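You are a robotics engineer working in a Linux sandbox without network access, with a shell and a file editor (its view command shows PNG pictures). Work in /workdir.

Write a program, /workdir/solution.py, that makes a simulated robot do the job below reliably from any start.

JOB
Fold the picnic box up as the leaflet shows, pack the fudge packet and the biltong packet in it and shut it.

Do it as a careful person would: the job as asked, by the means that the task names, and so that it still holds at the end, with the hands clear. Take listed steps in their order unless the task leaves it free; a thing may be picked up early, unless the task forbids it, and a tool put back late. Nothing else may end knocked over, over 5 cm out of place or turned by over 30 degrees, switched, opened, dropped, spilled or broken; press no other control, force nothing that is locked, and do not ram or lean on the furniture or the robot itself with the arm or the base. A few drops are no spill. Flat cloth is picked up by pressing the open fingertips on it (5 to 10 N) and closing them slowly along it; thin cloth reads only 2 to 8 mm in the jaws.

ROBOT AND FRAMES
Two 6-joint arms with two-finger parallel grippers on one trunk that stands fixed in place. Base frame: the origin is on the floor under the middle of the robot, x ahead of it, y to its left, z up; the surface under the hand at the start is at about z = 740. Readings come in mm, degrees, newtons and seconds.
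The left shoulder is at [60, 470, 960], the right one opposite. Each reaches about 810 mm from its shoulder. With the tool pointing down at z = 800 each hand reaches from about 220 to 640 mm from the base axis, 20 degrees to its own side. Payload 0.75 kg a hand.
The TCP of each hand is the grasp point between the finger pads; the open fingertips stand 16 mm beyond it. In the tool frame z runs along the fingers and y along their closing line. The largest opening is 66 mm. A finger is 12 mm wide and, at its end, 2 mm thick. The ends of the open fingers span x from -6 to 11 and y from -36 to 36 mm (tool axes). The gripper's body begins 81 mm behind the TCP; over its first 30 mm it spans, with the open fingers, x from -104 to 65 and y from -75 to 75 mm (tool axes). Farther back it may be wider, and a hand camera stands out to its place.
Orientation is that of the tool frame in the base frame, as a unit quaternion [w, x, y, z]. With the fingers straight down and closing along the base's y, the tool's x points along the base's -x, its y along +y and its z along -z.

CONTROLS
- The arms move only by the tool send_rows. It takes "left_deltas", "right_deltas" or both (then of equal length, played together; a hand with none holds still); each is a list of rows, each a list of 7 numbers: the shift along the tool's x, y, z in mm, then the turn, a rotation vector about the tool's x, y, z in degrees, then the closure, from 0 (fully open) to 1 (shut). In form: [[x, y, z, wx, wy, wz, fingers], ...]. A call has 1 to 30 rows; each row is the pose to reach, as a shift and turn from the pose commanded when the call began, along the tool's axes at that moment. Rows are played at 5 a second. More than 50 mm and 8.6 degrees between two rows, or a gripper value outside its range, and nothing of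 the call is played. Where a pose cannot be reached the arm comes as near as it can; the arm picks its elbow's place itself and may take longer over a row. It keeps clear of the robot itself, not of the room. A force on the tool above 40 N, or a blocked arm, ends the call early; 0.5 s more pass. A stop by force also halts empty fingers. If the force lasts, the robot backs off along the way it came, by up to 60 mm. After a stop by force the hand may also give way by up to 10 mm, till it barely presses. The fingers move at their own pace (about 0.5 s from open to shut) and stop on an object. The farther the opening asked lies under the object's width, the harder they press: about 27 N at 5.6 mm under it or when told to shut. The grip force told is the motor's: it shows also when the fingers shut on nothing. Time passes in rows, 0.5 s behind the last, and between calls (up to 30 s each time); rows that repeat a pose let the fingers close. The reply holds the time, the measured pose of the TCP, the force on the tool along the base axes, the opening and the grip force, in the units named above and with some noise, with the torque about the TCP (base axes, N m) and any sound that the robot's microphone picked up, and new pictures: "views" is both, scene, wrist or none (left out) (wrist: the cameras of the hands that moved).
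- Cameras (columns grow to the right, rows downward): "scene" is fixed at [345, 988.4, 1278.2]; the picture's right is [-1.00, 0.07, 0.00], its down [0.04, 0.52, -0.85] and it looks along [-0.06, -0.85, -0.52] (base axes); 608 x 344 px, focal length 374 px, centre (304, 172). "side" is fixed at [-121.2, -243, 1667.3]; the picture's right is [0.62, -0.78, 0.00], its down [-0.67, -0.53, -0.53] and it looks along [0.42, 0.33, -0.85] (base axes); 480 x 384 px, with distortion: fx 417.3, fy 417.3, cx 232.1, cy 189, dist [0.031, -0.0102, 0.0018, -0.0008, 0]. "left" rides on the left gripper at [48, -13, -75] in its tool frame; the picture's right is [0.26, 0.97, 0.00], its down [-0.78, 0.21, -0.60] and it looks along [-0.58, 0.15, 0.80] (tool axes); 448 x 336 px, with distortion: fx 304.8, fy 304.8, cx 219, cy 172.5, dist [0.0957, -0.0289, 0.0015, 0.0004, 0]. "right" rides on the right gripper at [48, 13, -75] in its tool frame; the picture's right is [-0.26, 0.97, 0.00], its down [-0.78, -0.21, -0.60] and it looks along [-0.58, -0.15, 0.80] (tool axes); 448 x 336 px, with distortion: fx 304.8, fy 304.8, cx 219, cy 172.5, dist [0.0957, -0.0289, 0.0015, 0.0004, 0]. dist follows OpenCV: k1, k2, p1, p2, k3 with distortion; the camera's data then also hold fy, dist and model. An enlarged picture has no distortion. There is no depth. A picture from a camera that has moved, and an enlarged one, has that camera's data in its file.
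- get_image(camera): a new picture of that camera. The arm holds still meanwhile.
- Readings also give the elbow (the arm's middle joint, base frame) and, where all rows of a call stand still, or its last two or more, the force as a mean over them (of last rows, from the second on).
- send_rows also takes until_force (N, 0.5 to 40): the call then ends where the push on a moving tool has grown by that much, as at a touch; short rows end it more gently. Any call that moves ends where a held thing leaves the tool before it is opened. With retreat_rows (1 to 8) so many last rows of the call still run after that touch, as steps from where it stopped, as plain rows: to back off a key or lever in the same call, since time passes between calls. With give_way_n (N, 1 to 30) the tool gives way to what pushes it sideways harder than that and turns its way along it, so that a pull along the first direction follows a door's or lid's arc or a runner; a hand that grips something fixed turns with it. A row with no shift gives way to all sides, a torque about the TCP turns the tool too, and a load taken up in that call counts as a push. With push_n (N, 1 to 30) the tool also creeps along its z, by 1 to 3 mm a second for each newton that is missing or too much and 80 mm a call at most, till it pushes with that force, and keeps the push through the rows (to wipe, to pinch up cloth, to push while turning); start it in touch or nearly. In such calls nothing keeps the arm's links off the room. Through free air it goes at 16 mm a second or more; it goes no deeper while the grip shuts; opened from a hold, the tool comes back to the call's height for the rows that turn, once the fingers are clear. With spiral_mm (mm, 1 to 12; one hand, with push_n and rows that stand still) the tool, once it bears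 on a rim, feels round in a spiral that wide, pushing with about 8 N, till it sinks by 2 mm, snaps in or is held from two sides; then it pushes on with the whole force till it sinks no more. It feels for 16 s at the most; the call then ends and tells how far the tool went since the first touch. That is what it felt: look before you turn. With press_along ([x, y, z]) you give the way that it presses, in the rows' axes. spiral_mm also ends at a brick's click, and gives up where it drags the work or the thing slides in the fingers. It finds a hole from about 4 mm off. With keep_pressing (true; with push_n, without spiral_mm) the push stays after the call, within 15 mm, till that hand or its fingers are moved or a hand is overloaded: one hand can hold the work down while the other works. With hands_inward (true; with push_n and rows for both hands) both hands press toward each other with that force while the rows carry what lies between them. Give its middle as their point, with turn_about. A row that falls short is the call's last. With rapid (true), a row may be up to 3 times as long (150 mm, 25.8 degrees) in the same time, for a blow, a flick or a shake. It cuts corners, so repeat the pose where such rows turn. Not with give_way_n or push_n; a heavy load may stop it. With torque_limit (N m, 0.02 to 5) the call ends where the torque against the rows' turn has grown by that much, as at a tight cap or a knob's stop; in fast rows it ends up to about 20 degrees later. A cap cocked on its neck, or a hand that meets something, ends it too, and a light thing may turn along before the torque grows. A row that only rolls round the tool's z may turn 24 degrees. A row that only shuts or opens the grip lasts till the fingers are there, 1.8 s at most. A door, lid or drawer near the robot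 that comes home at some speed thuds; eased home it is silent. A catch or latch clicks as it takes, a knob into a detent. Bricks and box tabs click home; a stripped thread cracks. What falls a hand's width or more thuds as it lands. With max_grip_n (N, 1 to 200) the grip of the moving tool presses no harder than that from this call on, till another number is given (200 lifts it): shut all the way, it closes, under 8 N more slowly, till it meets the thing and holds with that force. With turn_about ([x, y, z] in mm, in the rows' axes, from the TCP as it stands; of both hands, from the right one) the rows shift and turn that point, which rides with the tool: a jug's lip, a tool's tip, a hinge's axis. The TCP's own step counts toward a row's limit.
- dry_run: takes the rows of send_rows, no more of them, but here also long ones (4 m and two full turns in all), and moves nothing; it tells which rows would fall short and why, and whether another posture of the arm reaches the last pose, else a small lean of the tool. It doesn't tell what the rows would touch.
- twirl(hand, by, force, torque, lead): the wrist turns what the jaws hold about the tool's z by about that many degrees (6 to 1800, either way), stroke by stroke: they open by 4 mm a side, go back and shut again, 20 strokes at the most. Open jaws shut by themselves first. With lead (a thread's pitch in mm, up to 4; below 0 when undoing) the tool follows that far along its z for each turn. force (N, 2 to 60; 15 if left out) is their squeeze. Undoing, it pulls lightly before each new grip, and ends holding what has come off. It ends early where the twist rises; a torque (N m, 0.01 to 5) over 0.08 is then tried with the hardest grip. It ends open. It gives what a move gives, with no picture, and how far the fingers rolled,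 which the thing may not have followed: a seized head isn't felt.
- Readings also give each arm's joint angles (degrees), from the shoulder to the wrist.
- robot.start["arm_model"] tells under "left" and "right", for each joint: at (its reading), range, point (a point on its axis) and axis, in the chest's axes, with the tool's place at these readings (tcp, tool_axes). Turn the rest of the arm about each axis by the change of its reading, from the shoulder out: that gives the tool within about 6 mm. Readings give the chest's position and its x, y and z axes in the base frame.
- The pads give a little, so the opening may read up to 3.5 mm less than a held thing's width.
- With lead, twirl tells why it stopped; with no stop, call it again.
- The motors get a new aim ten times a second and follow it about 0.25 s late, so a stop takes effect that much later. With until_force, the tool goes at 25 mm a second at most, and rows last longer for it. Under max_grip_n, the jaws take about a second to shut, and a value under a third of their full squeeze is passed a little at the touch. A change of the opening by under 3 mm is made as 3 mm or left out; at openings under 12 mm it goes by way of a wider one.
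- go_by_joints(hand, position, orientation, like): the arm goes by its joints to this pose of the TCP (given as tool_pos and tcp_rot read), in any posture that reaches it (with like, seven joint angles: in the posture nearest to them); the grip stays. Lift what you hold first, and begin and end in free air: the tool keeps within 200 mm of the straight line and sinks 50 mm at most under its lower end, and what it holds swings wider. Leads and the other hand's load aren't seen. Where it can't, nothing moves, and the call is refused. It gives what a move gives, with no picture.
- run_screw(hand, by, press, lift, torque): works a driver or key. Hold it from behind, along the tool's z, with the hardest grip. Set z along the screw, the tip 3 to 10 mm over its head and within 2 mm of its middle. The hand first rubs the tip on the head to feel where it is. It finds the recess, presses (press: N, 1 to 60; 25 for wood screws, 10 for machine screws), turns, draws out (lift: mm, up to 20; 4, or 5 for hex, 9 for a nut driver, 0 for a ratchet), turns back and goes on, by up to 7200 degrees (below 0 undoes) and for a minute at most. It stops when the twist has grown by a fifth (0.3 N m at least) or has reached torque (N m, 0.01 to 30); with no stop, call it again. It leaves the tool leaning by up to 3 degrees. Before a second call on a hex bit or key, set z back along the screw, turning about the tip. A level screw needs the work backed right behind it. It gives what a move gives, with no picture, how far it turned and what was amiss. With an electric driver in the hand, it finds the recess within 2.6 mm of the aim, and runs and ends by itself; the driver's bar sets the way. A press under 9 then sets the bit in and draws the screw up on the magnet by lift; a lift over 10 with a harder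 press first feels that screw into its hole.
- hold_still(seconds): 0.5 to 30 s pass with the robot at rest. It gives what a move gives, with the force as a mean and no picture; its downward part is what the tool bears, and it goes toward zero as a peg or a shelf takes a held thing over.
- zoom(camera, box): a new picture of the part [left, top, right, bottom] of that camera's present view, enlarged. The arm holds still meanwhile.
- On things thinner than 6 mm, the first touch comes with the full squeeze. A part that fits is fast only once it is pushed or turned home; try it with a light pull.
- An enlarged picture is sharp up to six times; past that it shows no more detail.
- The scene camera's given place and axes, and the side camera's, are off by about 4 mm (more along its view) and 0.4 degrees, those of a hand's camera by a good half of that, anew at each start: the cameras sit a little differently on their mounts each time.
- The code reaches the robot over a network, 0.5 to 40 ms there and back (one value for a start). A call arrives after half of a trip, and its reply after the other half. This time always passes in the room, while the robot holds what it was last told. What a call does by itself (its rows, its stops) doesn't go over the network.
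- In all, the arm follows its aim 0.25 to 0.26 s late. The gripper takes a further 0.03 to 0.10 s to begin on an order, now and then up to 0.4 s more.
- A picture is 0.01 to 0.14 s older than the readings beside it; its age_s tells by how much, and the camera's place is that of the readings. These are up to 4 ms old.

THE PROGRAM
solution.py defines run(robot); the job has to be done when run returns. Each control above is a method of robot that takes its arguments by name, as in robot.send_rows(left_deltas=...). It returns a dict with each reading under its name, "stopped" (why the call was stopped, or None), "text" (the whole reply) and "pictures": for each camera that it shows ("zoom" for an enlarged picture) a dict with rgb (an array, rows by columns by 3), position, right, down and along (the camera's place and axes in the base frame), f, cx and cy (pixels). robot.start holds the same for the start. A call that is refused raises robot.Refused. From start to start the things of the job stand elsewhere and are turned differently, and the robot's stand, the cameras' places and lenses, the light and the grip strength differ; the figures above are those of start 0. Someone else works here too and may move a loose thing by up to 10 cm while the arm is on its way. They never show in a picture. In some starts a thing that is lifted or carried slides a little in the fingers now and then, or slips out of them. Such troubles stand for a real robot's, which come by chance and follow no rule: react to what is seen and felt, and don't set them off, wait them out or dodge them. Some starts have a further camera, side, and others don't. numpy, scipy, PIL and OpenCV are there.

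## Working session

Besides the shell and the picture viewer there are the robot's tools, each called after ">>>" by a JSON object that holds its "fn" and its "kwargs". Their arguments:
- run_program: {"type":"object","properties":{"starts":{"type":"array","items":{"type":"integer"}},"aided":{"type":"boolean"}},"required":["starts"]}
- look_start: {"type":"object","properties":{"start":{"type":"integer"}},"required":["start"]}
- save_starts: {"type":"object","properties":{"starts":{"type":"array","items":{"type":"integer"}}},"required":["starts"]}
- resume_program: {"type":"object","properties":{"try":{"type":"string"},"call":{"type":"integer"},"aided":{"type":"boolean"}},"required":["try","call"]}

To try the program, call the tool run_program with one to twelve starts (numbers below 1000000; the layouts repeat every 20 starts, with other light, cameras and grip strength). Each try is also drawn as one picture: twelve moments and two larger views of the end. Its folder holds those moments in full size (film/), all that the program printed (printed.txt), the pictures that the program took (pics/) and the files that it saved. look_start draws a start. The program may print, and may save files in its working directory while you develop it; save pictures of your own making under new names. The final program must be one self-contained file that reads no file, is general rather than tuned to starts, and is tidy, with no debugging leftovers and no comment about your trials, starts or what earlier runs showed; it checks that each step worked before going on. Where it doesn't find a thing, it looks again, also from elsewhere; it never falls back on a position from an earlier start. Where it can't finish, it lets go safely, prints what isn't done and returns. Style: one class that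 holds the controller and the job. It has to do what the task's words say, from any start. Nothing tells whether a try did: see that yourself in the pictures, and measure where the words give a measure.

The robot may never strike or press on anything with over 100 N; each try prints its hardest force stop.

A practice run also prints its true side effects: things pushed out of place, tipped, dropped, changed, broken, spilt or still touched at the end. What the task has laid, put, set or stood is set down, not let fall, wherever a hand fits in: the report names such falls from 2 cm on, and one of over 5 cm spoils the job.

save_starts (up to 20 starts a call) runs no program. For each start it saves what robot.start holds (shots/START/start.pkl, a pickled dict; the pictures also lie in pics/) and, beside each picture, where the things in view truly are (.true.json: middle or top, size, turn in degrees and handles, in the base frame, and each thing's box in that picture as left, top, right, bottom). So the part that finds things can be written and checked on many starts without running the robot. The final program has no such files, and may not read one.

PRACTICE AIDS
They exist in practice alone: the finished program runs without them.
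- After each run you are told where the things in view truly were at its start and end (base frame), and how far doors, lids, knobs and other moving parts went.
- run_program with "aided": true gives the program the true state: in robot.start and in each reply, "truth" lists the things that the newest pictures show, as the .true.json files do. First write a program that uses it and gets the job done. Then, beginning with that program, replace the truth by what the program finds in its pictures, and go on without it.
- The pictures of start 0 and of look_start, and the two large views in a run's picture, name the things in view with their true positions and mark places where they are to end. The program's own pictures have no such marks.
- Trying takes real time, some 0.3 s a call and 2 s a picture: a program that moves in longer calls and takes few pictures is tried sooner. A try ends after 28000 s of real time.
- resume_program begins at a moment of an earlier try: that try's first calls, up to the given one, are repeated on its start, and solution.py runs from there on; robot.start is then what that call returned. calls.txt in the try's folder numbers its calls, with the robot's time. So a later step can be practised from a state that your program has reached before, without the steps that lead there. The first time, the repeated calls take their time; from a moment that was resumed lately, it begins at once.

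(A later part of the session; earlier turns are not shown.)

```bash
cd /workdir; cat src/p6.py
```

```text
    # ---- Moving the box ----

    def clearance(self, box, poses):
        """How many mm these hand poses, and the box itself, have to spare with the box at this place.

        A pose is an arm, a fingertip's place in the box frame, the tool's lean, roll and turn, the opening and the finger.
        """
        panels = self.panels(box, self.folds)
        corners = np.vstack(panels)
        spare = [(self.leaflet_x + LEAFLET_LEAN * (corners[:, 2] - TABLE) - corners[:, 0]).min(), panels[0][:, 0].min() - self.edge_x + 10]
        for arm, place, angles, gap, finger in poses:
            point = self.at(*place, box)
            spare += [self.room_at(arm, point, self.tool(*angles, box), finger, gap)] + [point[0] - self.edge_x - 8] * (place[2] < 4)
        return min(spare)

    def best_place(self, lowest, poses):
        """The place of the box, with a y of at least this, that leaves the most room for these poses."""
        def merit(box):
            return min(self.clearance(box, poses), 15) - 0.2 * abs(box[2]) - 0.015 * norm(box[:2] - self.box[:2])

        best = max((vec(x, y, 2) for x in range(270, 460, 20) for y in np.arange(lowest, HIGHEST_Y - 30, 20)), key=merit)
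        for step in vec((10, 10, 3), (5, 5, 2), (3, 3, 2), (2, 2, 1)):
            places = [best + step * signs for signs in product((-1, 0, 1), repeat=3)]
            best = max((box for box in places if lowest <= box[1] <= HIGHEST_Y - 10 and abs(box[2]) < 10), key=merit)
        return best

    def station(self, lowest, poses, watch):
        """See that the box lies square, not beyond this y, and so that the hands have room for these poses."""
        for attempt in range(4):
            spare = self.clearance(self.box, poses)
            placed = lowest - 6 < self.box[1] < HIGHEST_Y and abs(self.box[2]) < 12
            if placed and spare >= 5:
                return
            goal = self.best_place(lowest, poses)
            self.note("station", self.box, spare, goal, self.clearance(goal, poses))  # dbg
            if placed and spare >= self.clearance(goal, poses) - 2.5 - attempt:
                return
            (self.slide if self.locked() else self.drag)(goal)
            self.look(watch)
        raise RuntimeError("the box is not where the hands have room")

    def drag(self, goal):
        """Press two fingertips on the blank and draw it over the table."""
        grips, down = [], -12 * UP
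        for arm, places in zip(self.arms, ((125, 200), (-125, -175) if self.folds["front wall"] < 3 else (-50,))):
            options = [(arm, (u, v, CARD), (-arm.side * lean, 0, 0), 0, 0) for u in (0, 40, -40) for v in places for lean in (20, 32, 44)]
            grips.append(max(options, key=lambda grip: min(6, *(self.room_at(arm, self.at(*grip[1], box), self.tool(*grip[2], (0, 0, 0)))
                                                                for box in (self.box, goal)))))
        self.hop(*[(arm, self.at(*place) + 11 * UP, self.tool(*angles, (0, 0, 0)), 0, 0) for arm, place, angles, _, _ in grips])
        self.play(*[(arm, self.line(arm, [to(self.at(*place)), to(force=down)], mm=5)) for arm, place, *_ in grips])
        tips = lambda: np.array([(*self.tip_pose(arm, 0, self.read_joints(arm))[0][:2], TABLE + CARD) for arm in self.arms])
        ends = (tips() - self.at(0, 0, 0)) @ rz(goal[2] - self.box[2]).T + self.at(0, 0, 0, goal)
        for pull in (3.6, 4.6, 5.6, 6.6, 7.6):
            now = tips()
            error = np.linalg.norm(ends - now, axis=1).max()
            if error < 2.2:
                break
            (x0, y0, _), (x1, y1, _) = now[0] - now[1], ends[0] - ends[1]
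            turn, count = atan2(x0 * y1 - y0 * x1, x0 * x1 + y0 * y1), math.ceil(error / 12) + 1
            way = np.array([now.mean(0) + (ends - now).mean(0) * s + (now - now.mean(0)) @ rz(turn * s).T for s in np.linspace(0, 1, count + 1)])
            pulls = np.diff(way, axis=0) * count / error * 1.5
            pulls *= pull / np.maximum(1, np.linalg.norm(pulls, axis=2, keepdims=True))
            self.play(*[(arm, self.line(arm, [to(point, force=down + force) for point, force in zip(way[1:, i], pulls[:, i])], newtons=20))
                        for i, arm in enumerate(self.arms)])
        self.play(*[(arm, self.line(arm, [to(tip, force=down), to(force=NONE), to(tip + 12 * UP)], newtons=6)) for arm, tip in zip(self.arms, tips())])
        self.box = goal

    def slide(self, goal):
        """Take the finished tray by its front wall and slide it over the table."""
        arm = self.right
        self.hop((arm, self.at(0, -88, 26), self.tool(), 36, 0))
        self.play((arm, self.still(arm, 6, 0)), max_grip_n=14)
        self.check_grip(arm, 6, 14, "the front wall")
        self.move(arm, to(self.at(0, -88, 26, goal), self.tool(box=goal)), mm=12)
        self.settle(arm)
        self.box = goal
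        self.play((arm, self.still(arm, 2, 33)))
        self.play((arm, self.still(arm)), max_grip_n=200)

    def check_grip(self, arm, low, high, thing):
        if not low < self.reading[arm.name + "_finger_gap"] < high:
            raise RuntimeError(f"{thing} is not between the fingers")

    def hold(self, arm, place, angles, force):
        """Press the box on the table with shut fingers."""
        self.hop((arm, self.at(*place) + 11 * UP, self.tool(*angles), 0, 0))
        self.move(arm, to(self.at(*place)), to(force=force), mm=5)

    # ---- Folding ----

    def stroke(self, arm, finger, arc, outward, length, rest, top, push):
        """Push a fingertip against a panel's edge and carry the edge up to an angle. Tells whether it kept it."""
        edge = arc(rest, length)
        under = min(edge[2] - TABLE, 9)
        height = edge[2] - TABLE - under
        start, on_table = arc(0, length + 6) + height * UP, UP * (height < 0.5)
        self.move(arm, to(start + 3 * UP), to(start, force=-3 * on_table), finger=finger, mm=5)
        self.move(arm, to(edge - under * UP, force=-push / 2 * outward - 2 * on_table), to(force=-push * outward - 2 * on_table),
                  to(force=-push * outward), finger=finger, mm=3, newtons=3)
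        self.note("engaged", arm, finger)  # dbg
        self.move(arm, *[to(arc(angle, length) - under * UP, force=-np.interp(angle, (22, 40), (push, min(push, 5))) * outward)
                         for angle in np.linspace(rest + 3, top, int((top - rest) / 6) + 1)], finger=finger)
        self.note("stroke", arm, finger, rest, top, push)  # dbg
        return self.reading[arm.name + "_grasp_force"] > 0.7

    def prise(self, arm, finger, arc, outward, length, rest, pushes):
        """Bend a flat panel up so that its edge stays off the table. Tells whether that was felt to work."""
        for push in pushes:
            kept = self.stroke(arm, finger, arc, outward, length, rest, 40, push)
            self.move(arm, to(arc(24, length), force=-2 * outward), to(arc(12, length + 4), force=NONE), to(arc(0, length + 7) + 10 * UP),
                      finger=finger, mm=8, newtons=3)
            self.note("released")  # dbg
            if kept:
                return True
        return False

    def fold_over(self, name, arm, k, crease, length, rotation, gap, top):
        """Raise a side or a wing, k toward u, and bend it over to an angle from which it springs back upright."""
        outward, finger, rest = self.way(k, 0), -k * arm.side, self.folds[name]
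        arc = self.arc(*crease, outward)
        pressing = lambda angle: UP * cos(angle) - outward * sin(angle)
        if rest > 50:
            self.hop((arm, arc(rest - 20, length - 10) + 4 * outward, rotation, 42, finger))
        else:
            self.hop((arm, arc(0, length + 6) + 9 * UP, rotation, gap, finger))
            if rest < 8 and not self.prise(arm, finger, arc, outward, length, 0, (9, 9, 11, 7)):
                raise RuntimeError(f"the {name} slips off the finger")
            self.stroke(arm, finger, arc, outward, length, rest if rest >= 8 else 12, 60, 5)
        aims = [to(arc(angle, length - 10), gap=opening, force=-4 * outward) for angle, opening in ((72, 50), (85, 42), (100, 34), (112, 26))
                if angle > rest - 15]
        forces = (4.5, 5, 6, 8, 11, 14, 16) if "side" in name else (3.5, 4, 4.5, 5, 5.5, 6, 7)
        aims += [to(arc(angle, length - 10), gap=18, force=force * pressing(angle))
                 for angle, force in zip((122, 133, 139, 145, 150, 155, 160), forces) if angle <= top]
        self.move(arm, *aims, finger=finger)
        force = norm(arm.force)
        for _ in range(4):
            high = self.tip_pose(arm, finger, self.read_joints(arm))[0][2] - arc(top, length - 10)[2]
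            self.note("high", high, force)  # dbg
            if high < 2 or top < 155:
                break
            force += 3 if "side" in name else 1.5
            self.move(arm, to(arc(top, length - 10), force=force * pressing(top)), finger=finger)
        self.call("hold_still", seconds=4)
        self.note("over", arm, finger)  # dbg
        self.move(arm, *[to(arc(angle, length - 10), gap=opening, force=force * pressing(angle))
                         for angle, opening, force in ((145, 20, 5), (135, 22, 3), (120, 26, 1), (105, 34, 0), (92, 42, 0), (80, 44, 0))], finger=finger)
        if "side" in name:
            self.move(arm, *[to(self.at(u * k, crease[1], z)) for u, z in ((88, 44), (80, 48), (80, 85))], finger=-finger, mm=9)
        return -6 < high < 5

    def side_poses(self, k):
        """The holding hand's pose, and the outermost ones of the working hand."""
        worker, holder = self.arms[::k]
        v, angles = (50, (0, 4, 90)) if k > 0 else (-60, (0, -2.5, -94))
        first = ((145.7 * k, v, 0), angles, 58 if k > 0 else 66) if self.folds[f"{FAR_NEAR[k]} side"] <= 50 else ((112 * k, v, 38), angles, 42)
        return [(holder, (-25 * k, v / 10, CARD), (37 * k, 0, 90 * holder.side), 0, 0), (worker, *first, -1), (worker, (88 * k, v, 44), angles, 44, 1)]

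    def fold_side(self, k, top):
        name, poses = f"{FAR_NEAR[k]} side", self.side_poses(k)
        self.station(TRAY_Y, poses, WATCH_TRAY)
        (holder, place, leaning, _, _), (worker, (_, v, _), angles, gap, _), _ = poses
        self.expected = {name: 91 if top > 155 else 80, **{f"{FAR_NEAR[k]} {end} ear": -40 if top > 155 else 0 for end in ("front", "back")}}
        self.hold(holder, place, leaning, self.way(4 * k, 0, -20))
        if self.fold_over(name, worker, k, (86.5 * k, v), 53.2, self.tool(*angles), gap, top) and top > 155:
            self.creased.add(name)
        self.rise(worker)

    def fold_ear(self, k, end):
        """Sweep an ear inward with one finger, bend it on with the other and pinch it flat against its side."""
        name = f"{FAR_NEAR[k]} {'back' if end > 0 else 'front'} ear"
        worker, holder = self.arms[::end]
        lean, outer = -end * (32 if (k, end) == (1, -1) else 20), -k * end
        u = np.clip(99 - 32 * math.tan(math.radians(min(self.folds[name], 0))), 112, 132)
        held, first = (holder, (0, -20 * end, CARD), (32 * end, 0, 0), 0, 0), (lean, 5 if k > 0 else -1, 90 * end)
        self.station(TRAY_Y, [held, (worker, (u * k, 120 * end, 15), first, 60, outer), (worker, (85 * k, 54 * end, 24), (lean, 0, 90 * end), 0, 0)],
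                     WATCH_TRAY)
        self.expected = {name: 98, f"{FAR_NEAR[k]} side": 91}
        self.hold(*held[:3], -18 * UP)
        at = lambda u, v, z: self.at(u * k, v * end, z)
        self.hop((worker, at(u, 120, 62), self.tool(*first), 60, outer))
        self.move(worker, to(at(u, 120, 15)), finger=outer, mm=12)
        rows = self.line(worker, [to(at(106, 123, 15), gap=45), to(at(88, 126, 15)), to(at(75, 122, 15)), to(at(64, 113, 16)),
                                  to(at(57, 100, 18), self.tool(lean, 0, 90 * end)), to(at(55, 84, 22)), *[to(gap=gap) for gap in (34, 23, 13, 13)]], outer, 9)
        self.play((worker, rows))
        self.move(worker, *[to(at(u, v, 24), gap=gap) for u, v, gap in (
            (45, 92, 13), (48, 100, 13), (50, 104, 26), (51, 105, 40), (52, 105, 54), (52, 105, 66), (52, 103, 66), (51, 97, 66),
            (49, 88, 66), (48, 78, 66), (48, 66, 66), (50, 54, 66))], finger=-outer)
        self.move(worker, *[to(at(85, 54, 24), gap=gap) for gap in (53, 40, 26, 13, 0, 0, 0, 0, 0)])
        pinched = 5 < self.reading[worker.name + "_finger_gap"] < 14
        self.note("pinched", worker, 0)  # dbg
        self.move(worker, *[to(at(88, 54, z), gap=gap) for gap, z in ((14, 24), (22, 24), (30, 28), (38, 34), (44, 44), (44, 58), (44, 74), (44, 90))],
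                  finger=outer)
        if pinched:
            self.creased.add(name)

    def fold_front(self):
        """Take the front wall one step further: off the table, up, or over the ears until its tabs click."""
        arm, outward = self.right, self.way(0, -1)
        held = (self.left, (0, 40, CARD), (-35, 0, 0), 0, 0)
        if self.folds["front wall"] < 20:
            self.station(TRAY_Y, [held, (arm, (0, -211, 0), (15, 0, 0), 50, -1), (arm, (0, -92, 15), (-12, 0, 0), 30, -1)], WATCH_FRONT)
        outward = self.way(0, -1)
        arc, wall = self.arc(0, -91.5, outward), self.folds["front wall"]
        rest = wall + (self.folds["wall top"] + self.folds["inner wall"]) / 2
        self.hold(*held[:3], self.way(0, -3 * (wall < 20), -18))
        if wall < 20 and rest < 3:
            self.expected = {"front wall": 5}
            self.hop((arm, arc(0, 119) + 9 * UP, self.tool(15), 50, -1))
            self.prise(arm, -1, arc, outward, 111, 0, (7, 9))
        elif wall < 20:
            self.expected = {"front wall": 30, "wall top": 2, "inner wall": 1}
            under = 111 - 0.5 * (arc(rest, 111)[2] - TABLE - 3)
            self.hop((arm, arc(0, 121) + 9 * UP, self.tool(28), 50, -1))
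            self.move(arm, to(arc(0, 121) + 3 * UP), to(arc(0, under) + 2 * UP, force=-2.5 * outward), finger=-1, mm=6)
            self.move(arm, *[to(arc(angle, radius), self.tool(lean), force=-2 * outward) for angle, radius, lean in (
                (8, under - 4, 30), (18, under - 8, 35), (30, 92, 40), (45, 88, 45), (60, 86, 45), (72, 86, 45))], finger=-1, mm=14)
            self.note("scooped", arm, -1)  # dbg
            self.move(arm, to(arc(50, 95), force=NONE), to(arc(30, 110)), to(arc(20, 142)), finger=-1, mm=20)
        else:
            self.expected = {"front wall": 90, "wall top": 82, "inner wall": 98}
            self.roll_front(arc, outward, wall)

    def roll_front(self, arc, outward, wall):
        """One finger keeps the front wall upright while the other bends its top over and the inner wall down."""
        arm, inside = self.right, lambda v, z: self.at(0, v - 91.5, z + CARD / 2)
        under = lambda angle: arc(angle, 111) - (outward * cos(59) + UP * sin(59)) * 28 if angle < 59 else arc(angle, 83 + (angle - 59) * 0.3)
        if self.folds["wall top"] + self.folds["inner wall"] < 30:
            self.hop((arm, arc(0, 142) + UP * (under(wall)[2] - TABLE), self.tool(45), 0, 1))
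            self.move(arm, to(under(wall) + 10 * outward), to(under(wall), force=-2 * outward), finger=1, mm=10)
            self.move(arm, *[to(under(angle), gap=np.clip((angle - 45) * 1.4, 0, 50)) for angle in np.linspace(wall + 5, 88, 9)], finger=1)
            first = 0
        else:
            self.hop((arm, arc(wall - 25, 40) + 40 * outward, self.tool(45), WIDEST, -1))
            self.move(arm, to(arc(wall - 10, 40), force=-2 * outward), to(inside(-11, 42)), finger=-1, mm=8)
            first = 4
        self.note("up", arm, 1)  # dbg
        spans = ((-32, 58, 3, 93, 3, 0), (-26, 56, 10, 93, 4, 1), (-20, 52, 18, 90, 3, 1), (-14, 47, 26, 85, 2, 1), (-11, 42, 33, 79, 1, 1),
                 (-9, 36, 39, 71, 1, 2), (-7, 30, 43, 62, 1, 2), (-6, 25, 45, 54, 1, 3), (-5, 21, 45, 46, 1, 4), (-4, 18, 43, 37, 1, 4),
                 (-3, 16, 39, 29, 1, 3), (-2, 15, 34, 23, 2, 2), (-2, 15, 29, 18, 3, 1), (-2, 15, 25, 15.5, 3, 0))
        for part in (spans[first:5], spans[5:8], spans[8:11], spans[11:]):
            self.move(arm, *[to(inside(v, z), self.tool(atan2(far_z - z, far_v - v)), min(WIDEST, math.hypot(far_v - v, far_z - z)), -push * outward - press * UP)
                             for v, z, far_v, far_z, push, press in part], finger=-1)
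            self.note("roll", arm, -1)  # dbg
        self.move(arm, *[to(inside(v, 15), self.tool(lean), gap, -2 * outward) for v, lean, gap in ((-5.9, -6, 28.6), (-9.8, -12, 32.2))], finger=-1)
        self.move(arm, *[to(inside(-9.8 + 9.8 * share, 15), self.tool(12 * share - 12), gap, 4 * UP - 2 * outward) for share, gap in (
            (0, 22), (0.1, 18), (0.25, 14), (0.4, 11), (0.6, 7.5), (0.8, 7.5), (1, 7.5), (1, 7.5))], finger=-1)
        self.note("pinch", arm, -1)  # dbg
        for press in (12, 20, 26):
            if not self.clicked:
                self.move(arm, to(inside(3.4, 13), self.tool(), force=-2 * outward - press * UP))
                self.note("pressed", arm, 0, press, self.clicked)  # dbg
        self.move(arm, to(force=-2 * outward))
        self.play((arm, self.still(arm, 2, 26)))

    def locked(self):
        return self.clicked and self.folds["front wall"] > 80

    def lid_edge_height(self):
        return self.panels(self.box, self.folds)[-1][:, 2].min() - TABLE

    def grip_flap(self):
        """Take the lid by its flap: from above if that stands up, else by getting a finger under it. Tells the flap's angle."""
        arm, outward, arc = self.left, self.way(0, 1), self.arc(0, 144.7, self.way(0, 1))
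        wall, lid, flap = (self.folds[name] for name in ("back wall", "lid", "flap"))
        if flap > 30:
            point, rotation = self.flap_pose(wall, lid, flap)[:2]
            self.hop((arm, point - 45 * rotation[:, 2], rotation, 36, 0))
            self.move(arm, to(point), mm=10)
            self.play((arm, self.still(arm, 4, 0)))
        else:
            rest = 1.24 * wall + lid + 0.2 * flap
            self.hop((arm, arc(0, 225) + 9 * UP, self.tool(-15), 50, 1))
            if rest < 2:
                if not self.prise(arm, 1, arc, outward, 216.8, 0, (4, 5)):
                    raise RuntimeError("the lid slips off the finger")
                rest = 5
            self.move(arm, to(arc(0, 229) + 3 * UP, self.tool(-28)), to(arc(0, 217 - 98 * sin(min(rest, 12))) + 2 * UP, force=-1.5 * outward),
                      finger=1, mm=8)
            self.move(arm, *[to(arc(angle, radius), self.tool(lean), force=NONE) for angle, radius, lean in (
                (8, 208, -35), (14, 204, -42), (24, 198, -48), (36, 190, -52)) if angle > min(rest, 30)], finger=1, mm=14)
            self.move(arm, *[to(arc(36, 190), gap=gap) for gap in (38, 26, 14, 4, 0, 0, 0)], finger=1)
        self.note("flap gripped", arm, 0)  # dbg
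        self.check_grip(arm, 1, 8, "the flap")
        return flap if flap > 30 else 0

    def flap_pose(self, wall, lid, flap, pull=0):
        """The waypoint at which the fingers, holding the flap, set these three folds."""
        slope = wall + lid + flap
        return to(self.on_lid(wall, lid, 173.4) + 16 * self.way(0, cos(slope), sin(slope)), self.tool(slope - 90),
                  force=pull * self.way(0, cos(wall + lid), sin(wall + lid)))

    def take_flap(self):
        """Press the floor on the table with one hand and take the flap with the other. Tells the flap's angle."""
        held = (self.right, (0, 58, CARD), (33, 0, 0), 0, 0)
        self.station(WING_Y, [held, (self.left, (0, 370, 0), (-15, 0, 0), 50, 1)], WATCH_LID)
        self.expected = {"back wall": 11, "lid": 10, "flap": 65}
        self.hold(*held[:3], -18 * UP)
        return self.grip_flap()

    def leave_flap(self):
        self.check_grip(self.left, 1, 10, "the flap")
        self.move(self.left, self.flap_pose(25, 10, 66))
        self.play((self.left, self.still(self.left, 2, 33)))
        point, rotation = self.tip_pose(self.left)
        self.move(self.left, to(point - 55 * rotation[:, 2]))

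    def fold_back(self):
        """Stand the back wall up by pulling at the flap, and on the way down bend the flap in."""
        arm, pose, flap = self.left, self.flap_pose, self.take_flap()
        self.move(arm, *[pose(wall, lid, share * flap, pull) for wall, lid, share, pull in (
            (0, 37, 0.8, 0), (10, 32, 0.6, 4), (25, 22, 0.4, 5), (45, 10, 0.2, 4), (70, 4, 0, 3), (90, 0, 0, 2))], mm=22)
        self.call("hold_still", seconds=1)
        self.note("back up", arm, 0)  # dbg
        self.move(arm, pose(60, 5, 35), pose(35, 8, 75), pose(12, 5, 105), pose(8, 4, 130))
        self.call("hold_still", seconds=2)
        self.note("flap", arm, 0)  # dbg
        self.move(arm, pose(20, 6, 95))
        self.leave_flap()
        self.creased.add("back wall")

    def lift_lid(self):
        """Bend the lid up by its flap, so that a finger fits under it afterwards."""
        flap = self.take_flap()
        self.move(self.left, *[self.flap_pose(wall, lid, min(flap, 116 - wall - lid)) for wall, lid in ((5, 15), (15, 25), (30, 26), (42, 24))])
        self.call("hold_still", seconds=1)
        self.note("lid lifted", self.left, 0)  # dbg
        self.leave_flap()

    def fold_wing(self, k):
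        """One hand presses the lid flat while the other folds a wing."""
        name, (angles, gap) = f"{FAR_NEAR[k]} wing", ((0, 4, 90), 50) if k > 0 else ((0, -2.5, 90), 62)
        self.station(WING_Y, [(self.right, (0, 205, CARD), (37, 0, -90), 0, 0), (self.left, (132.7 * k, 245, 0), angles, gap, -k)], WATCH_LID)
        wall, lid = self.folds["back wall"], self.folds["lid"]
        self.expected = {name: 95, "back wall": 1, "lid": 2}
        self.hop((self.right, self.on_lid(wall, lid, 60, -22), self.tool(37, 0, -90), 0, 0))
        self.move(self.right, *[to(self.on_lid(wall * s, lid * s, 60, -CARD / 2)) for s in np.linspace(1, 0, 6)], to(force=self.way(4 * k, 0, -20)), mm=12)
        self.fold_over(name, self.left, k, (82.2 * k, 245), 44.5, self.tool(*angles), gap, 164)
        self.rise(self.left)

    def raise_lid(self):
        """Swing the lid up and over until it stands ajar, while the other hand backs the front wall."""
        arm, wall, lid = self.left, self.folds["back wall"], self.folds["lid"]
        self.hop((self.right, self.at(0, -108, 30), self.tool(45), 0, 0))
        self.move(self.right, to(self.at(0, -95, 30)), mm=6)
        edge = self.on_lid(wall, lid, 173.4, CARD / 2)
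        path = [(max(angle, wall), max(bend, lid), along, lean) for angle, bend, along, lean in (
            (28, 12, 150, -60), (45, 10, 130, -70), (62, 12, 95, -70), (76, 14, 60, -66), (84, 16, 46, -62)) if angle > min(wall, 80)]
        if wall + lid < 40:
            drop = min(45, edge[2] - TABLE - 3)
            self.hop((arm, edge + self.way(0, 30, -drop), self.tool(-42), 0, 0))
            self.move(arm, to(edge + self.way(0, -0.42 * drop, -drop)), mm=10)
            path.insert(0, (wall, lid, 169 - 0.42 * drop, -48))
        else:
            point = self.on_lid(wall, lid, path[0][2], 4)
            self.hop((arm, point + self.way(0, 30 + max(0, (edge - point) @ self.way(0, 1))), self.tool(path[0][3]), 0, 0))
            self.move(arm, to(point), mm=12)
        self.move(arm, *[to(self.on_lid(angle, bend, along, 2.5), self.tool(lean)) for angle, bend, along, lean in path], mm=20)
        self.note("lid up", arm, 0)  # dbg
        self.move(arm, *[to(self.on_lid(angle, np.clip(lid, bend, 62), 44, 2), self.tool(lean), gap, self.way(0, -push))
                         for angle, bend, gap, lean, push in (
            (86, 18, 14, -60, 1), (88, 20, 28, -60, 1), (89, 23, 42, -60, 1.5), (90, 26, 54, -60, 1.5), (90, 30, 63, -59, 2),
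            (91, 35, 63, -59, 2), (91, 40, 63, -59, 2), (91, 45, 63, -59, 2), (91, 50, 62, -56, 2), (91, 55, 62, -53, 2),
            (91, 59, 61, -51, 2), (91, 62, 61, -49, 2), (91, 62, 61, -49, 0))], finger=-1)
        self.note("ajar", arm, -1)  # dbg

    def tuck_flap(self):
        """One finger lowers the lid while the other bends the flap back and leads it in behind the front wall."""
        arm = self.right
        lid = lambda angle, along=132: self.on_lid(90, angle, along, CARD / 2)
        flap = lambda angle, bend, along: (self.on_lid(90, angle, 173.4) + along * self.way(0, -sin(angle + bend), cos(angle + bend))
                                           + CARD / 2 * self.way(0, cos(angle + bend), sin(angle + bend)))

        def span(pairs, force=NONE):
            aims = [(back, (back - front) @ self.way(0, 1), (back - front)[2]) for back, front in pairs]
            self.move(arm, *[to(back, self.tool(atan2(up, ahead)), min(WIDEST, math.hypot(up, ahead)), force) for back, ahead, up in aims], finger=1)

        self.move(arm, to(self.at(0, -135, 34)), to(self.at(0, -145, 110), self.tool(30)))
        self.move(arm, to(self.at(0, -58, 190), self.tool(5), WIDEST), to(lid(44, 142), self.tool(-5)), finger=1)
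        span([(lid(angle, 142), flap(angle, 40, 31)) for angle in (48, 52, 55, 58, 60, 61, 61)])
        self.note("on lid", arm, 1)  # dbg
        self.move(self.left, to(force=self.way(0, -2)))
        span([(lid(first, along), flap(second, bend, reach)) for first, along, second, bend, reach in (
            (61, 142, 61, 48, 31), (61, 142, 61.5, 58, 31), (61, 141, 62, 68, 31), (61, 140, 62.5, 78, 31), (61.5, 138, 63, 88, 31),
            (62, 136, 64, 98, 32), (62.5, 134, 65, 107, 33), (63, 132, 66, 115, 34), (64, 132, 67, 123, 35), (65, 132, 68, 127, 35))])
        self.note("flap bent", arm, 1)  # dbg
        span([(lid(angle), self.at(0, v, z)) for angle, v, z in ((68, -60, 79), (72, -62, 72), (75, -64, 66), (77, -66, 63), (79, -69, 62), (81, -73, 61))])
        self.note("flap in", arm, 1)  # dbg
        self.move(self.left, to(force=NONE))
        span([(lid(angle), self.at(0, v, z)) for angle, v, z in ((82, -80, 63), (83, -88, 64), (84, -96, 64), (86, -103, 63), (88, -104, 60))])
        span([(lid(90), lid(90, 196))] * 3, -3 * UP)
        self.note("lid pressed", arm, 1)  # dbg

    def shut_lid(self):
        self.station(PACKING_Y, [(self.right, (0, -95, 30), (45, 0, 0), 0, 0), (self.left, (0, 340, 20), (-42, 0, 0), 0, 0)], WATCH_BOX)
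        self.expected = {"back wall": 90, "lid": 92, "flap": 88}
        self.raise_lid()
        self.tuck_flap()
        point = self.tip_pose(self.left)[0]
        self.move(self.left, to(point + self.way(0, 40, 40)), to(point + self.way(0, 80, 120)))
```

```bash
cd /workdir; cat src/p7.py
```

```text
    # ---- The packets ----

    def grips(self, pose, pitch, roll, spare):
        """The tool's rotations, each with the last joint's angle, at which the hand has room to take a packet."""
        point = vec(*pose[:2], TABLE + 6)
        rotations = [rz(pose[2] + flip) @ ry(pitch) @ rx(roll) @ DOWN for flip in (0, 180)]
        return [(self.row(self.right, point, rotation, 0)[0][5], rotation) for rotation in rotations
                if all(self.room_at(self.right, point + z * UP, rotation) > spare for z in (0, 70))]

    def grasp_for(self, pick, put, spare=2):
        """The tool's rotations, leaning as little as can be, that take a packet at one pose and set it down at another."""
        for pitch, roll in sorted(product((0, 12, -12, 24, -24), (0, 6, -6, 12, -12)), key=lambda o: abs(o[0]) + 3 * abs(o[1])):
            pairs = product(self.grips(pick, pitch, roll, 3), self.grips(put, pitch, 0, spare))
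            for (first, taking), (last, setting) in sorted(pairs, key=lambda pair: abs(pair[0][0] - pair[1][0])):
                if abs(first - last) < 170 and np.trace(taking.T @ setting) > -0.7:
                    return taking, setting
        return None

    @staticmethod
    def overlap(pose, size, other, other_size):
        """Whether two rectangles on the table, each given by its pose and size, overlap."""
        rectangles = [(tuple(p[:2].tolist()), tuple(float(side) for side in s[:2]), float(p[2])) for p, s in ((pose, size), (other, other_size))]
        return cv2.rotatedRectangleIntersection(*rectangles)[0] != cv2.INTERSECT_NONE

    def crowds(self, name, pose, other, span=96):
        """Whether the other packet, at that pose, leaves fingers of this span no room round this one."""
        other_size = next(size for key, size in PACKETS.items() if key != name)
        return self.overlap(pose, (PACKETS[name][0] + 16, span), other, other_size)

    def carry(self, name, put, floor, height):
        """Pick a packet up, carry it this high and set it down at a pose, on a floor this high."""
        arm, width = self.right, PACKETS[name][1]
        for _ in range(4):
            aimed = self.packets[name]
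            rotations = self.grasp_for(aimed, put)
            if not rotations:
                raise RuntimeError(f"the {name} packet is out of reach")
            self.hop((arm, vec(*aimed[:2], TABLE + 60), rotations[0], WIDEST, 0))
            self.play((arm, self.still(arm)), views="wrist")
            view = self.view_of(arm, self.reading["pictures"][arm.name])
            if not self.find_packet(name, [view], 40):
                self.seek_packet(name)
            elif norm(self.packets[name] - aimed) < 8:
                break
        else:
            raise RuntimeError(f"the {name} packet is not under the hand")
        pick, low = self.packets[name], TABLE + 6 + 30 * abs(rotations[0][2, 1])
        self.move(arm, to(vec(*pick[:2], low + 28), rz(pick[2] - aimed[2]) @ rotations[0]), mm=10)
        self.settle(arm)
        self.move(arm, to(vec(*pick[:2], low)), mm=8)
        self.play((arm, self.still(arm, 8, 0)), max_grip_n=PACKET_GRIP)
        self.note("gripped", arm, 0)  # dbg
        self.landing = low
        for aim in (to(vec(*pick[:2], low + height), force=UP), to(vec(*put[:2], low + height), rotations[1])):
            self.check_grip(arm, width - 6, width + 12, f"the {name} packet")
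            self.move(arm, aim, mm=15)
        self.settle(arm)
        self.check_grip(arm, width - 6, width + 6, f"the {name} packet")
        self.note("carried", arm, 0)  # dbg
        self.move(arm, to(vec(*put[:2], low + floor + 6)), to(vec(*put[:2], low + floor - 1), force=NONE), mm=8)
        self.note("set down", arm, 0)  # dbg
        self.packets[name], self.landing = put, None
        self.play((arm, self.still(arm, 3, width + 10)))
        self.move(arm, to(vec(*put[:2], TABLE + 90)), mm=15, max_grip_n=200)

    def cornered(self, name):
        return not self.grasp_for(self.packets[name], vec(390, PACKING_Y, 90))

    def draw_clear(self, name):
        """A packet lies too near the shelf or the leaflets for a grasp: draw it off by a light touch on its top."""
        arm, top = self.right, vec(*self.packets[name][:2], TABLE + PACKETS[name][2])
        way = vec(np.sign(350 - top[0]), 0, 0)
        rotations = [ry(lean) @ rz(turn) @ DOWN for lean in (0, 8, -8, 16, -16, 24, -24) for turn in (0, 180, 90, -90)]
        rotation = max(rotations, key=lambda turned: min(8, *(self.room_at(arm, top + shift, turned) for shift in (NONE, 70 * UP, 40 * way))))
        self.hop((arm, top + 12 * UP, rotation, 0, 0))
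        self.move(arm, to(top), to(force=-4 * UP), to(force=2 * way - 4 * UP), to(top + 40 * way), mm=5, newtons=2)
        self.note("drawn", arm, 0)  # dbg
        self.move(arm, to(force=NONE), to(top + 40 * way + 12 * UP), mm=6, newtons=3)

    def in_the_way(self):
        return [name for name, pose in self.packets.items() if self.packet_corners(name, pose)[0][:, 1].max() > PARKING_Y]

    def parking_spots(self, name, other, slack=0):
        """The free places for a packet beyond the box's working area that the hand can serve, the nearest first."""
        blank = cv2.minAreaRect(((np.vstack(self.panels(self.box, self.folds)) - self.at(0, 0, 0)) @ rz(self.box[2]))[:, :2].astype(np.float32))
        blank_pose, pose, spots = vec(*self.at(*blank[0], 0)[:2], self.box[2] + blank[2]), self.packets[name], []
        for x, y, yaw in product(range(240, 520, 10), range(0, 160, 8), (0, 90)):
            half = np.abs(rz(yaw) @ PACKETS[name]) / 2
            spot = vec(x, PARKING_Y - half[1] - 9 - y, yaw)
            if (self.edge_x + 8 < x - half[0] and x + half[0] < self.leaflet_x - 15 - slack and spot[1] - half[1] > self.end_y - 6
                    and not self.crowds(name, spot, other, 96 + 2 * slack) and not self.overlap(spot, PACKETS[name] + 16, blank_pose, blank[1])):
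                spots.append(spot)
        spots.sort(key=lambda spot: norm(spot[:2] - pose[:2]) + 40 * abs(sin(spot[2] - pose[2])) + 2 * max(0, 290 - spot[0]))
        return (spot for spot in spots[:80] if self.grasp_for(pose, spot, 9) and self.grasp_for(spot, vec(390, PACKING_Y, 90)))

    def park(self):
        """Move a packet out of the box's working area, or make room for one, so that the other can still follow."""
        blocking = self.in_the_way()
        for name in filter(self.cornered, blocking):
            return self.draw_clear(name)
        for slack, name in [*product((10, 0), blocking), *product((10,), set(PACKETS) - set(blocking))]:
            other = next(key for key in PACKETS if key != name)
            for spot in islice(self.parking_spots(name, self.packets[other]), 20):
                if other not in blocking or next(self.parking_spots(other, spot, slack), None) is not None:
                    return self.carry(name, spot, 0, 30)
        raise RuntimeError("there is no room to put a packet aside")

    def place_for(self, name):
        return vec(*self.at(PACKET_PLACES[name], 0, 0)[:2], self.box[2] + 90)

    def packed(self, name):
        """Whether a packet lies in the box, clear of the walls and of the place of one that is still to come."""
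        corners = (self.packet_corners(name, self.packets[name])[0] - self.at(0, 0, 0)) @ rz(self.box[2])
        waiting = list(PACKETS)[list(PACKETS).index(name) + 1:]
        return (np.abs(corners[:, :2]) < 74).all() and not any(self.crowds(key, self.place_for(key), self.packets[name], 62) for key in waiting)

    def pack(self, name):
        if self.cornered(name):
            return self.draw_clear(name)
        self.look(WATCH_BOX)
        self.station(PACKING_Y, [(self.right, (u, 0, 9), (12, 0, -90), 0, 0) for u in PACKET_PLACES.values()], WATCH_BOX)
        self.carry(name, self.place_for(name), CARD, 68)

    # ---- The job ----

    def back_off(self):
        """Set down what is carried, let go and lift both hands clear."""
        for arm in self.arms:
            self.relax(arm)
            point, rotation = self.tip_pose(arm)
            carrying = arm is self.right and self.landing and self.reading["right_finger_gap"] > 35
            if point[2] > self.free_height() - 8 and not carrying:
                continue
            self.move(arm, to(vec(*point[:2], self.landing + CARD) if carrying else point + 5 * UP), mm=6)
            self.play((arm, self.still(arm, 2, min(WIDEST, self.reading[arm.name + "_finger_gap"] + 14))))
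            self.move(arm, to(self.tip_pose(arm)[0] - 30 * rotation[:, 2]), mm=10, max_grip_n=200)
        self.landing = None
        self.rise(*self.arms)

    def achieve(self, look, done, attempt, tries=4):
        """Look, and make attempts at a step for as long as it is not seen to be done."""
        trouble = "it does not stay as it should"
        for remaining in range(tries, -1, -1):
            look()
            if done():
                return
            try:
                if remaining:
                    attempt()
            except RuntimeError as error:
                self.note("trouble", str(error))  # dbg
                trouble = str(error)
                self.back_off()
        raise RuntimeError(trouble)

    def steps(self):
        """The steps of the job, in the leaflet's order: a name, how to look, whether it is done, one attempt, and how many."""
        tray, front, lid, box = (partial(self.look, watch) for watch in (WATCH_TRAY, WATCH_FRONT, WATCH_LID, WATCH_BOX))
        folded = lambda name, angle: lambda: self.folds[name] > angle
        creased = lambda name, angle: lambda: name in self.creased and self.folds[name] > angle
        clear = "clear the working area", lambda: [self.seek_packet(name) for name in PACKETS], lambda: not self.in_the_way(), self.park, 8
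        return [
            clear,
            ("bring the blank into reach", tray, lambda: len(self.surveys) > 1, self.recalibrate, 3),
            ("raise the far side", tray, folded("far side", 65), partial(self.fold_side, 1, 140), 5),
            *[(f"fold the {FAR_NEAR[k]} side", tray, creased(f"{FAR_NEAR[k]} side", 80), partial(self.fold_side, k, 162), 5) for k in (-1, 1)],
            *[(f"fold the {FAR_NEAR[k]} {name} ear", tray, creased(f"{FAR_NEAR[k]} {name} ear", 80), partial(self.fold_ear, k, end), 3)
              for k in (1, -1) for name, end in (("front", -1), ("back", 1))],
            clear,
            ("roll the front wall over the ears", front, self.locked, self.fold_front, 12),
            ("fold the back wall and the flap", lid, creased("back wall", -5), self.fold_back, 5),
            clear,
            *[(f"fold the {FAR_NEAR[k]} wing", lid, folded(f"{FAR_NEAR[k]} wing", 92), partial(self.fold_wing, k), 5) for k in (1, -1)],
            ("lift the lid off the table", lid, lambda: self.lid_edge_height() > 20, self.lift_lid, 3),
            *[(f"pack the {name} packet", partial(self.seek_packet, name), partial(self.packed, name), partial(self.pack, name), 5) for name in PACKETS],
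            ("shut the lid", box, lambda: self.folds["back wall"] + self.folds["lid"] > 174, self.shut_lid, 4),
        ]

    def recalibrate(self):
        """Draw the blank to where it is folded, and calibrate once more there."""
        self.station(TRAY_Y, self.side_poses(1), WATCH_TRAY)
        if not self.calibrate(self.close_ups()):
            raise RuntimeError("the pictures of the blank do not agree")

    def run(self):
        steps = self.steps()
        try:
            for arm in self.arms:
                self.rezero(arm)
            self.survey()
            while steps:
                self.note("step", steps[0][0])  # dbg
                self.achieve(*steps[0][1:])
                del steps[0]
            print("The box is folded, packed and shut.")
        except RuntimeError as error:
            self.note("gave up", str(error))  # dbg
            print(f"Stopped: {error}. Not done: {', '.join(dict.fromkeys(step[0] for step in steps))}.")
            try:
                self.back_off()
            except RuntimeError as error:
                print(f"The hands could not be lifted clear: {error}")


def run(robot):
    PicnicBoxJob(robot).run()
```

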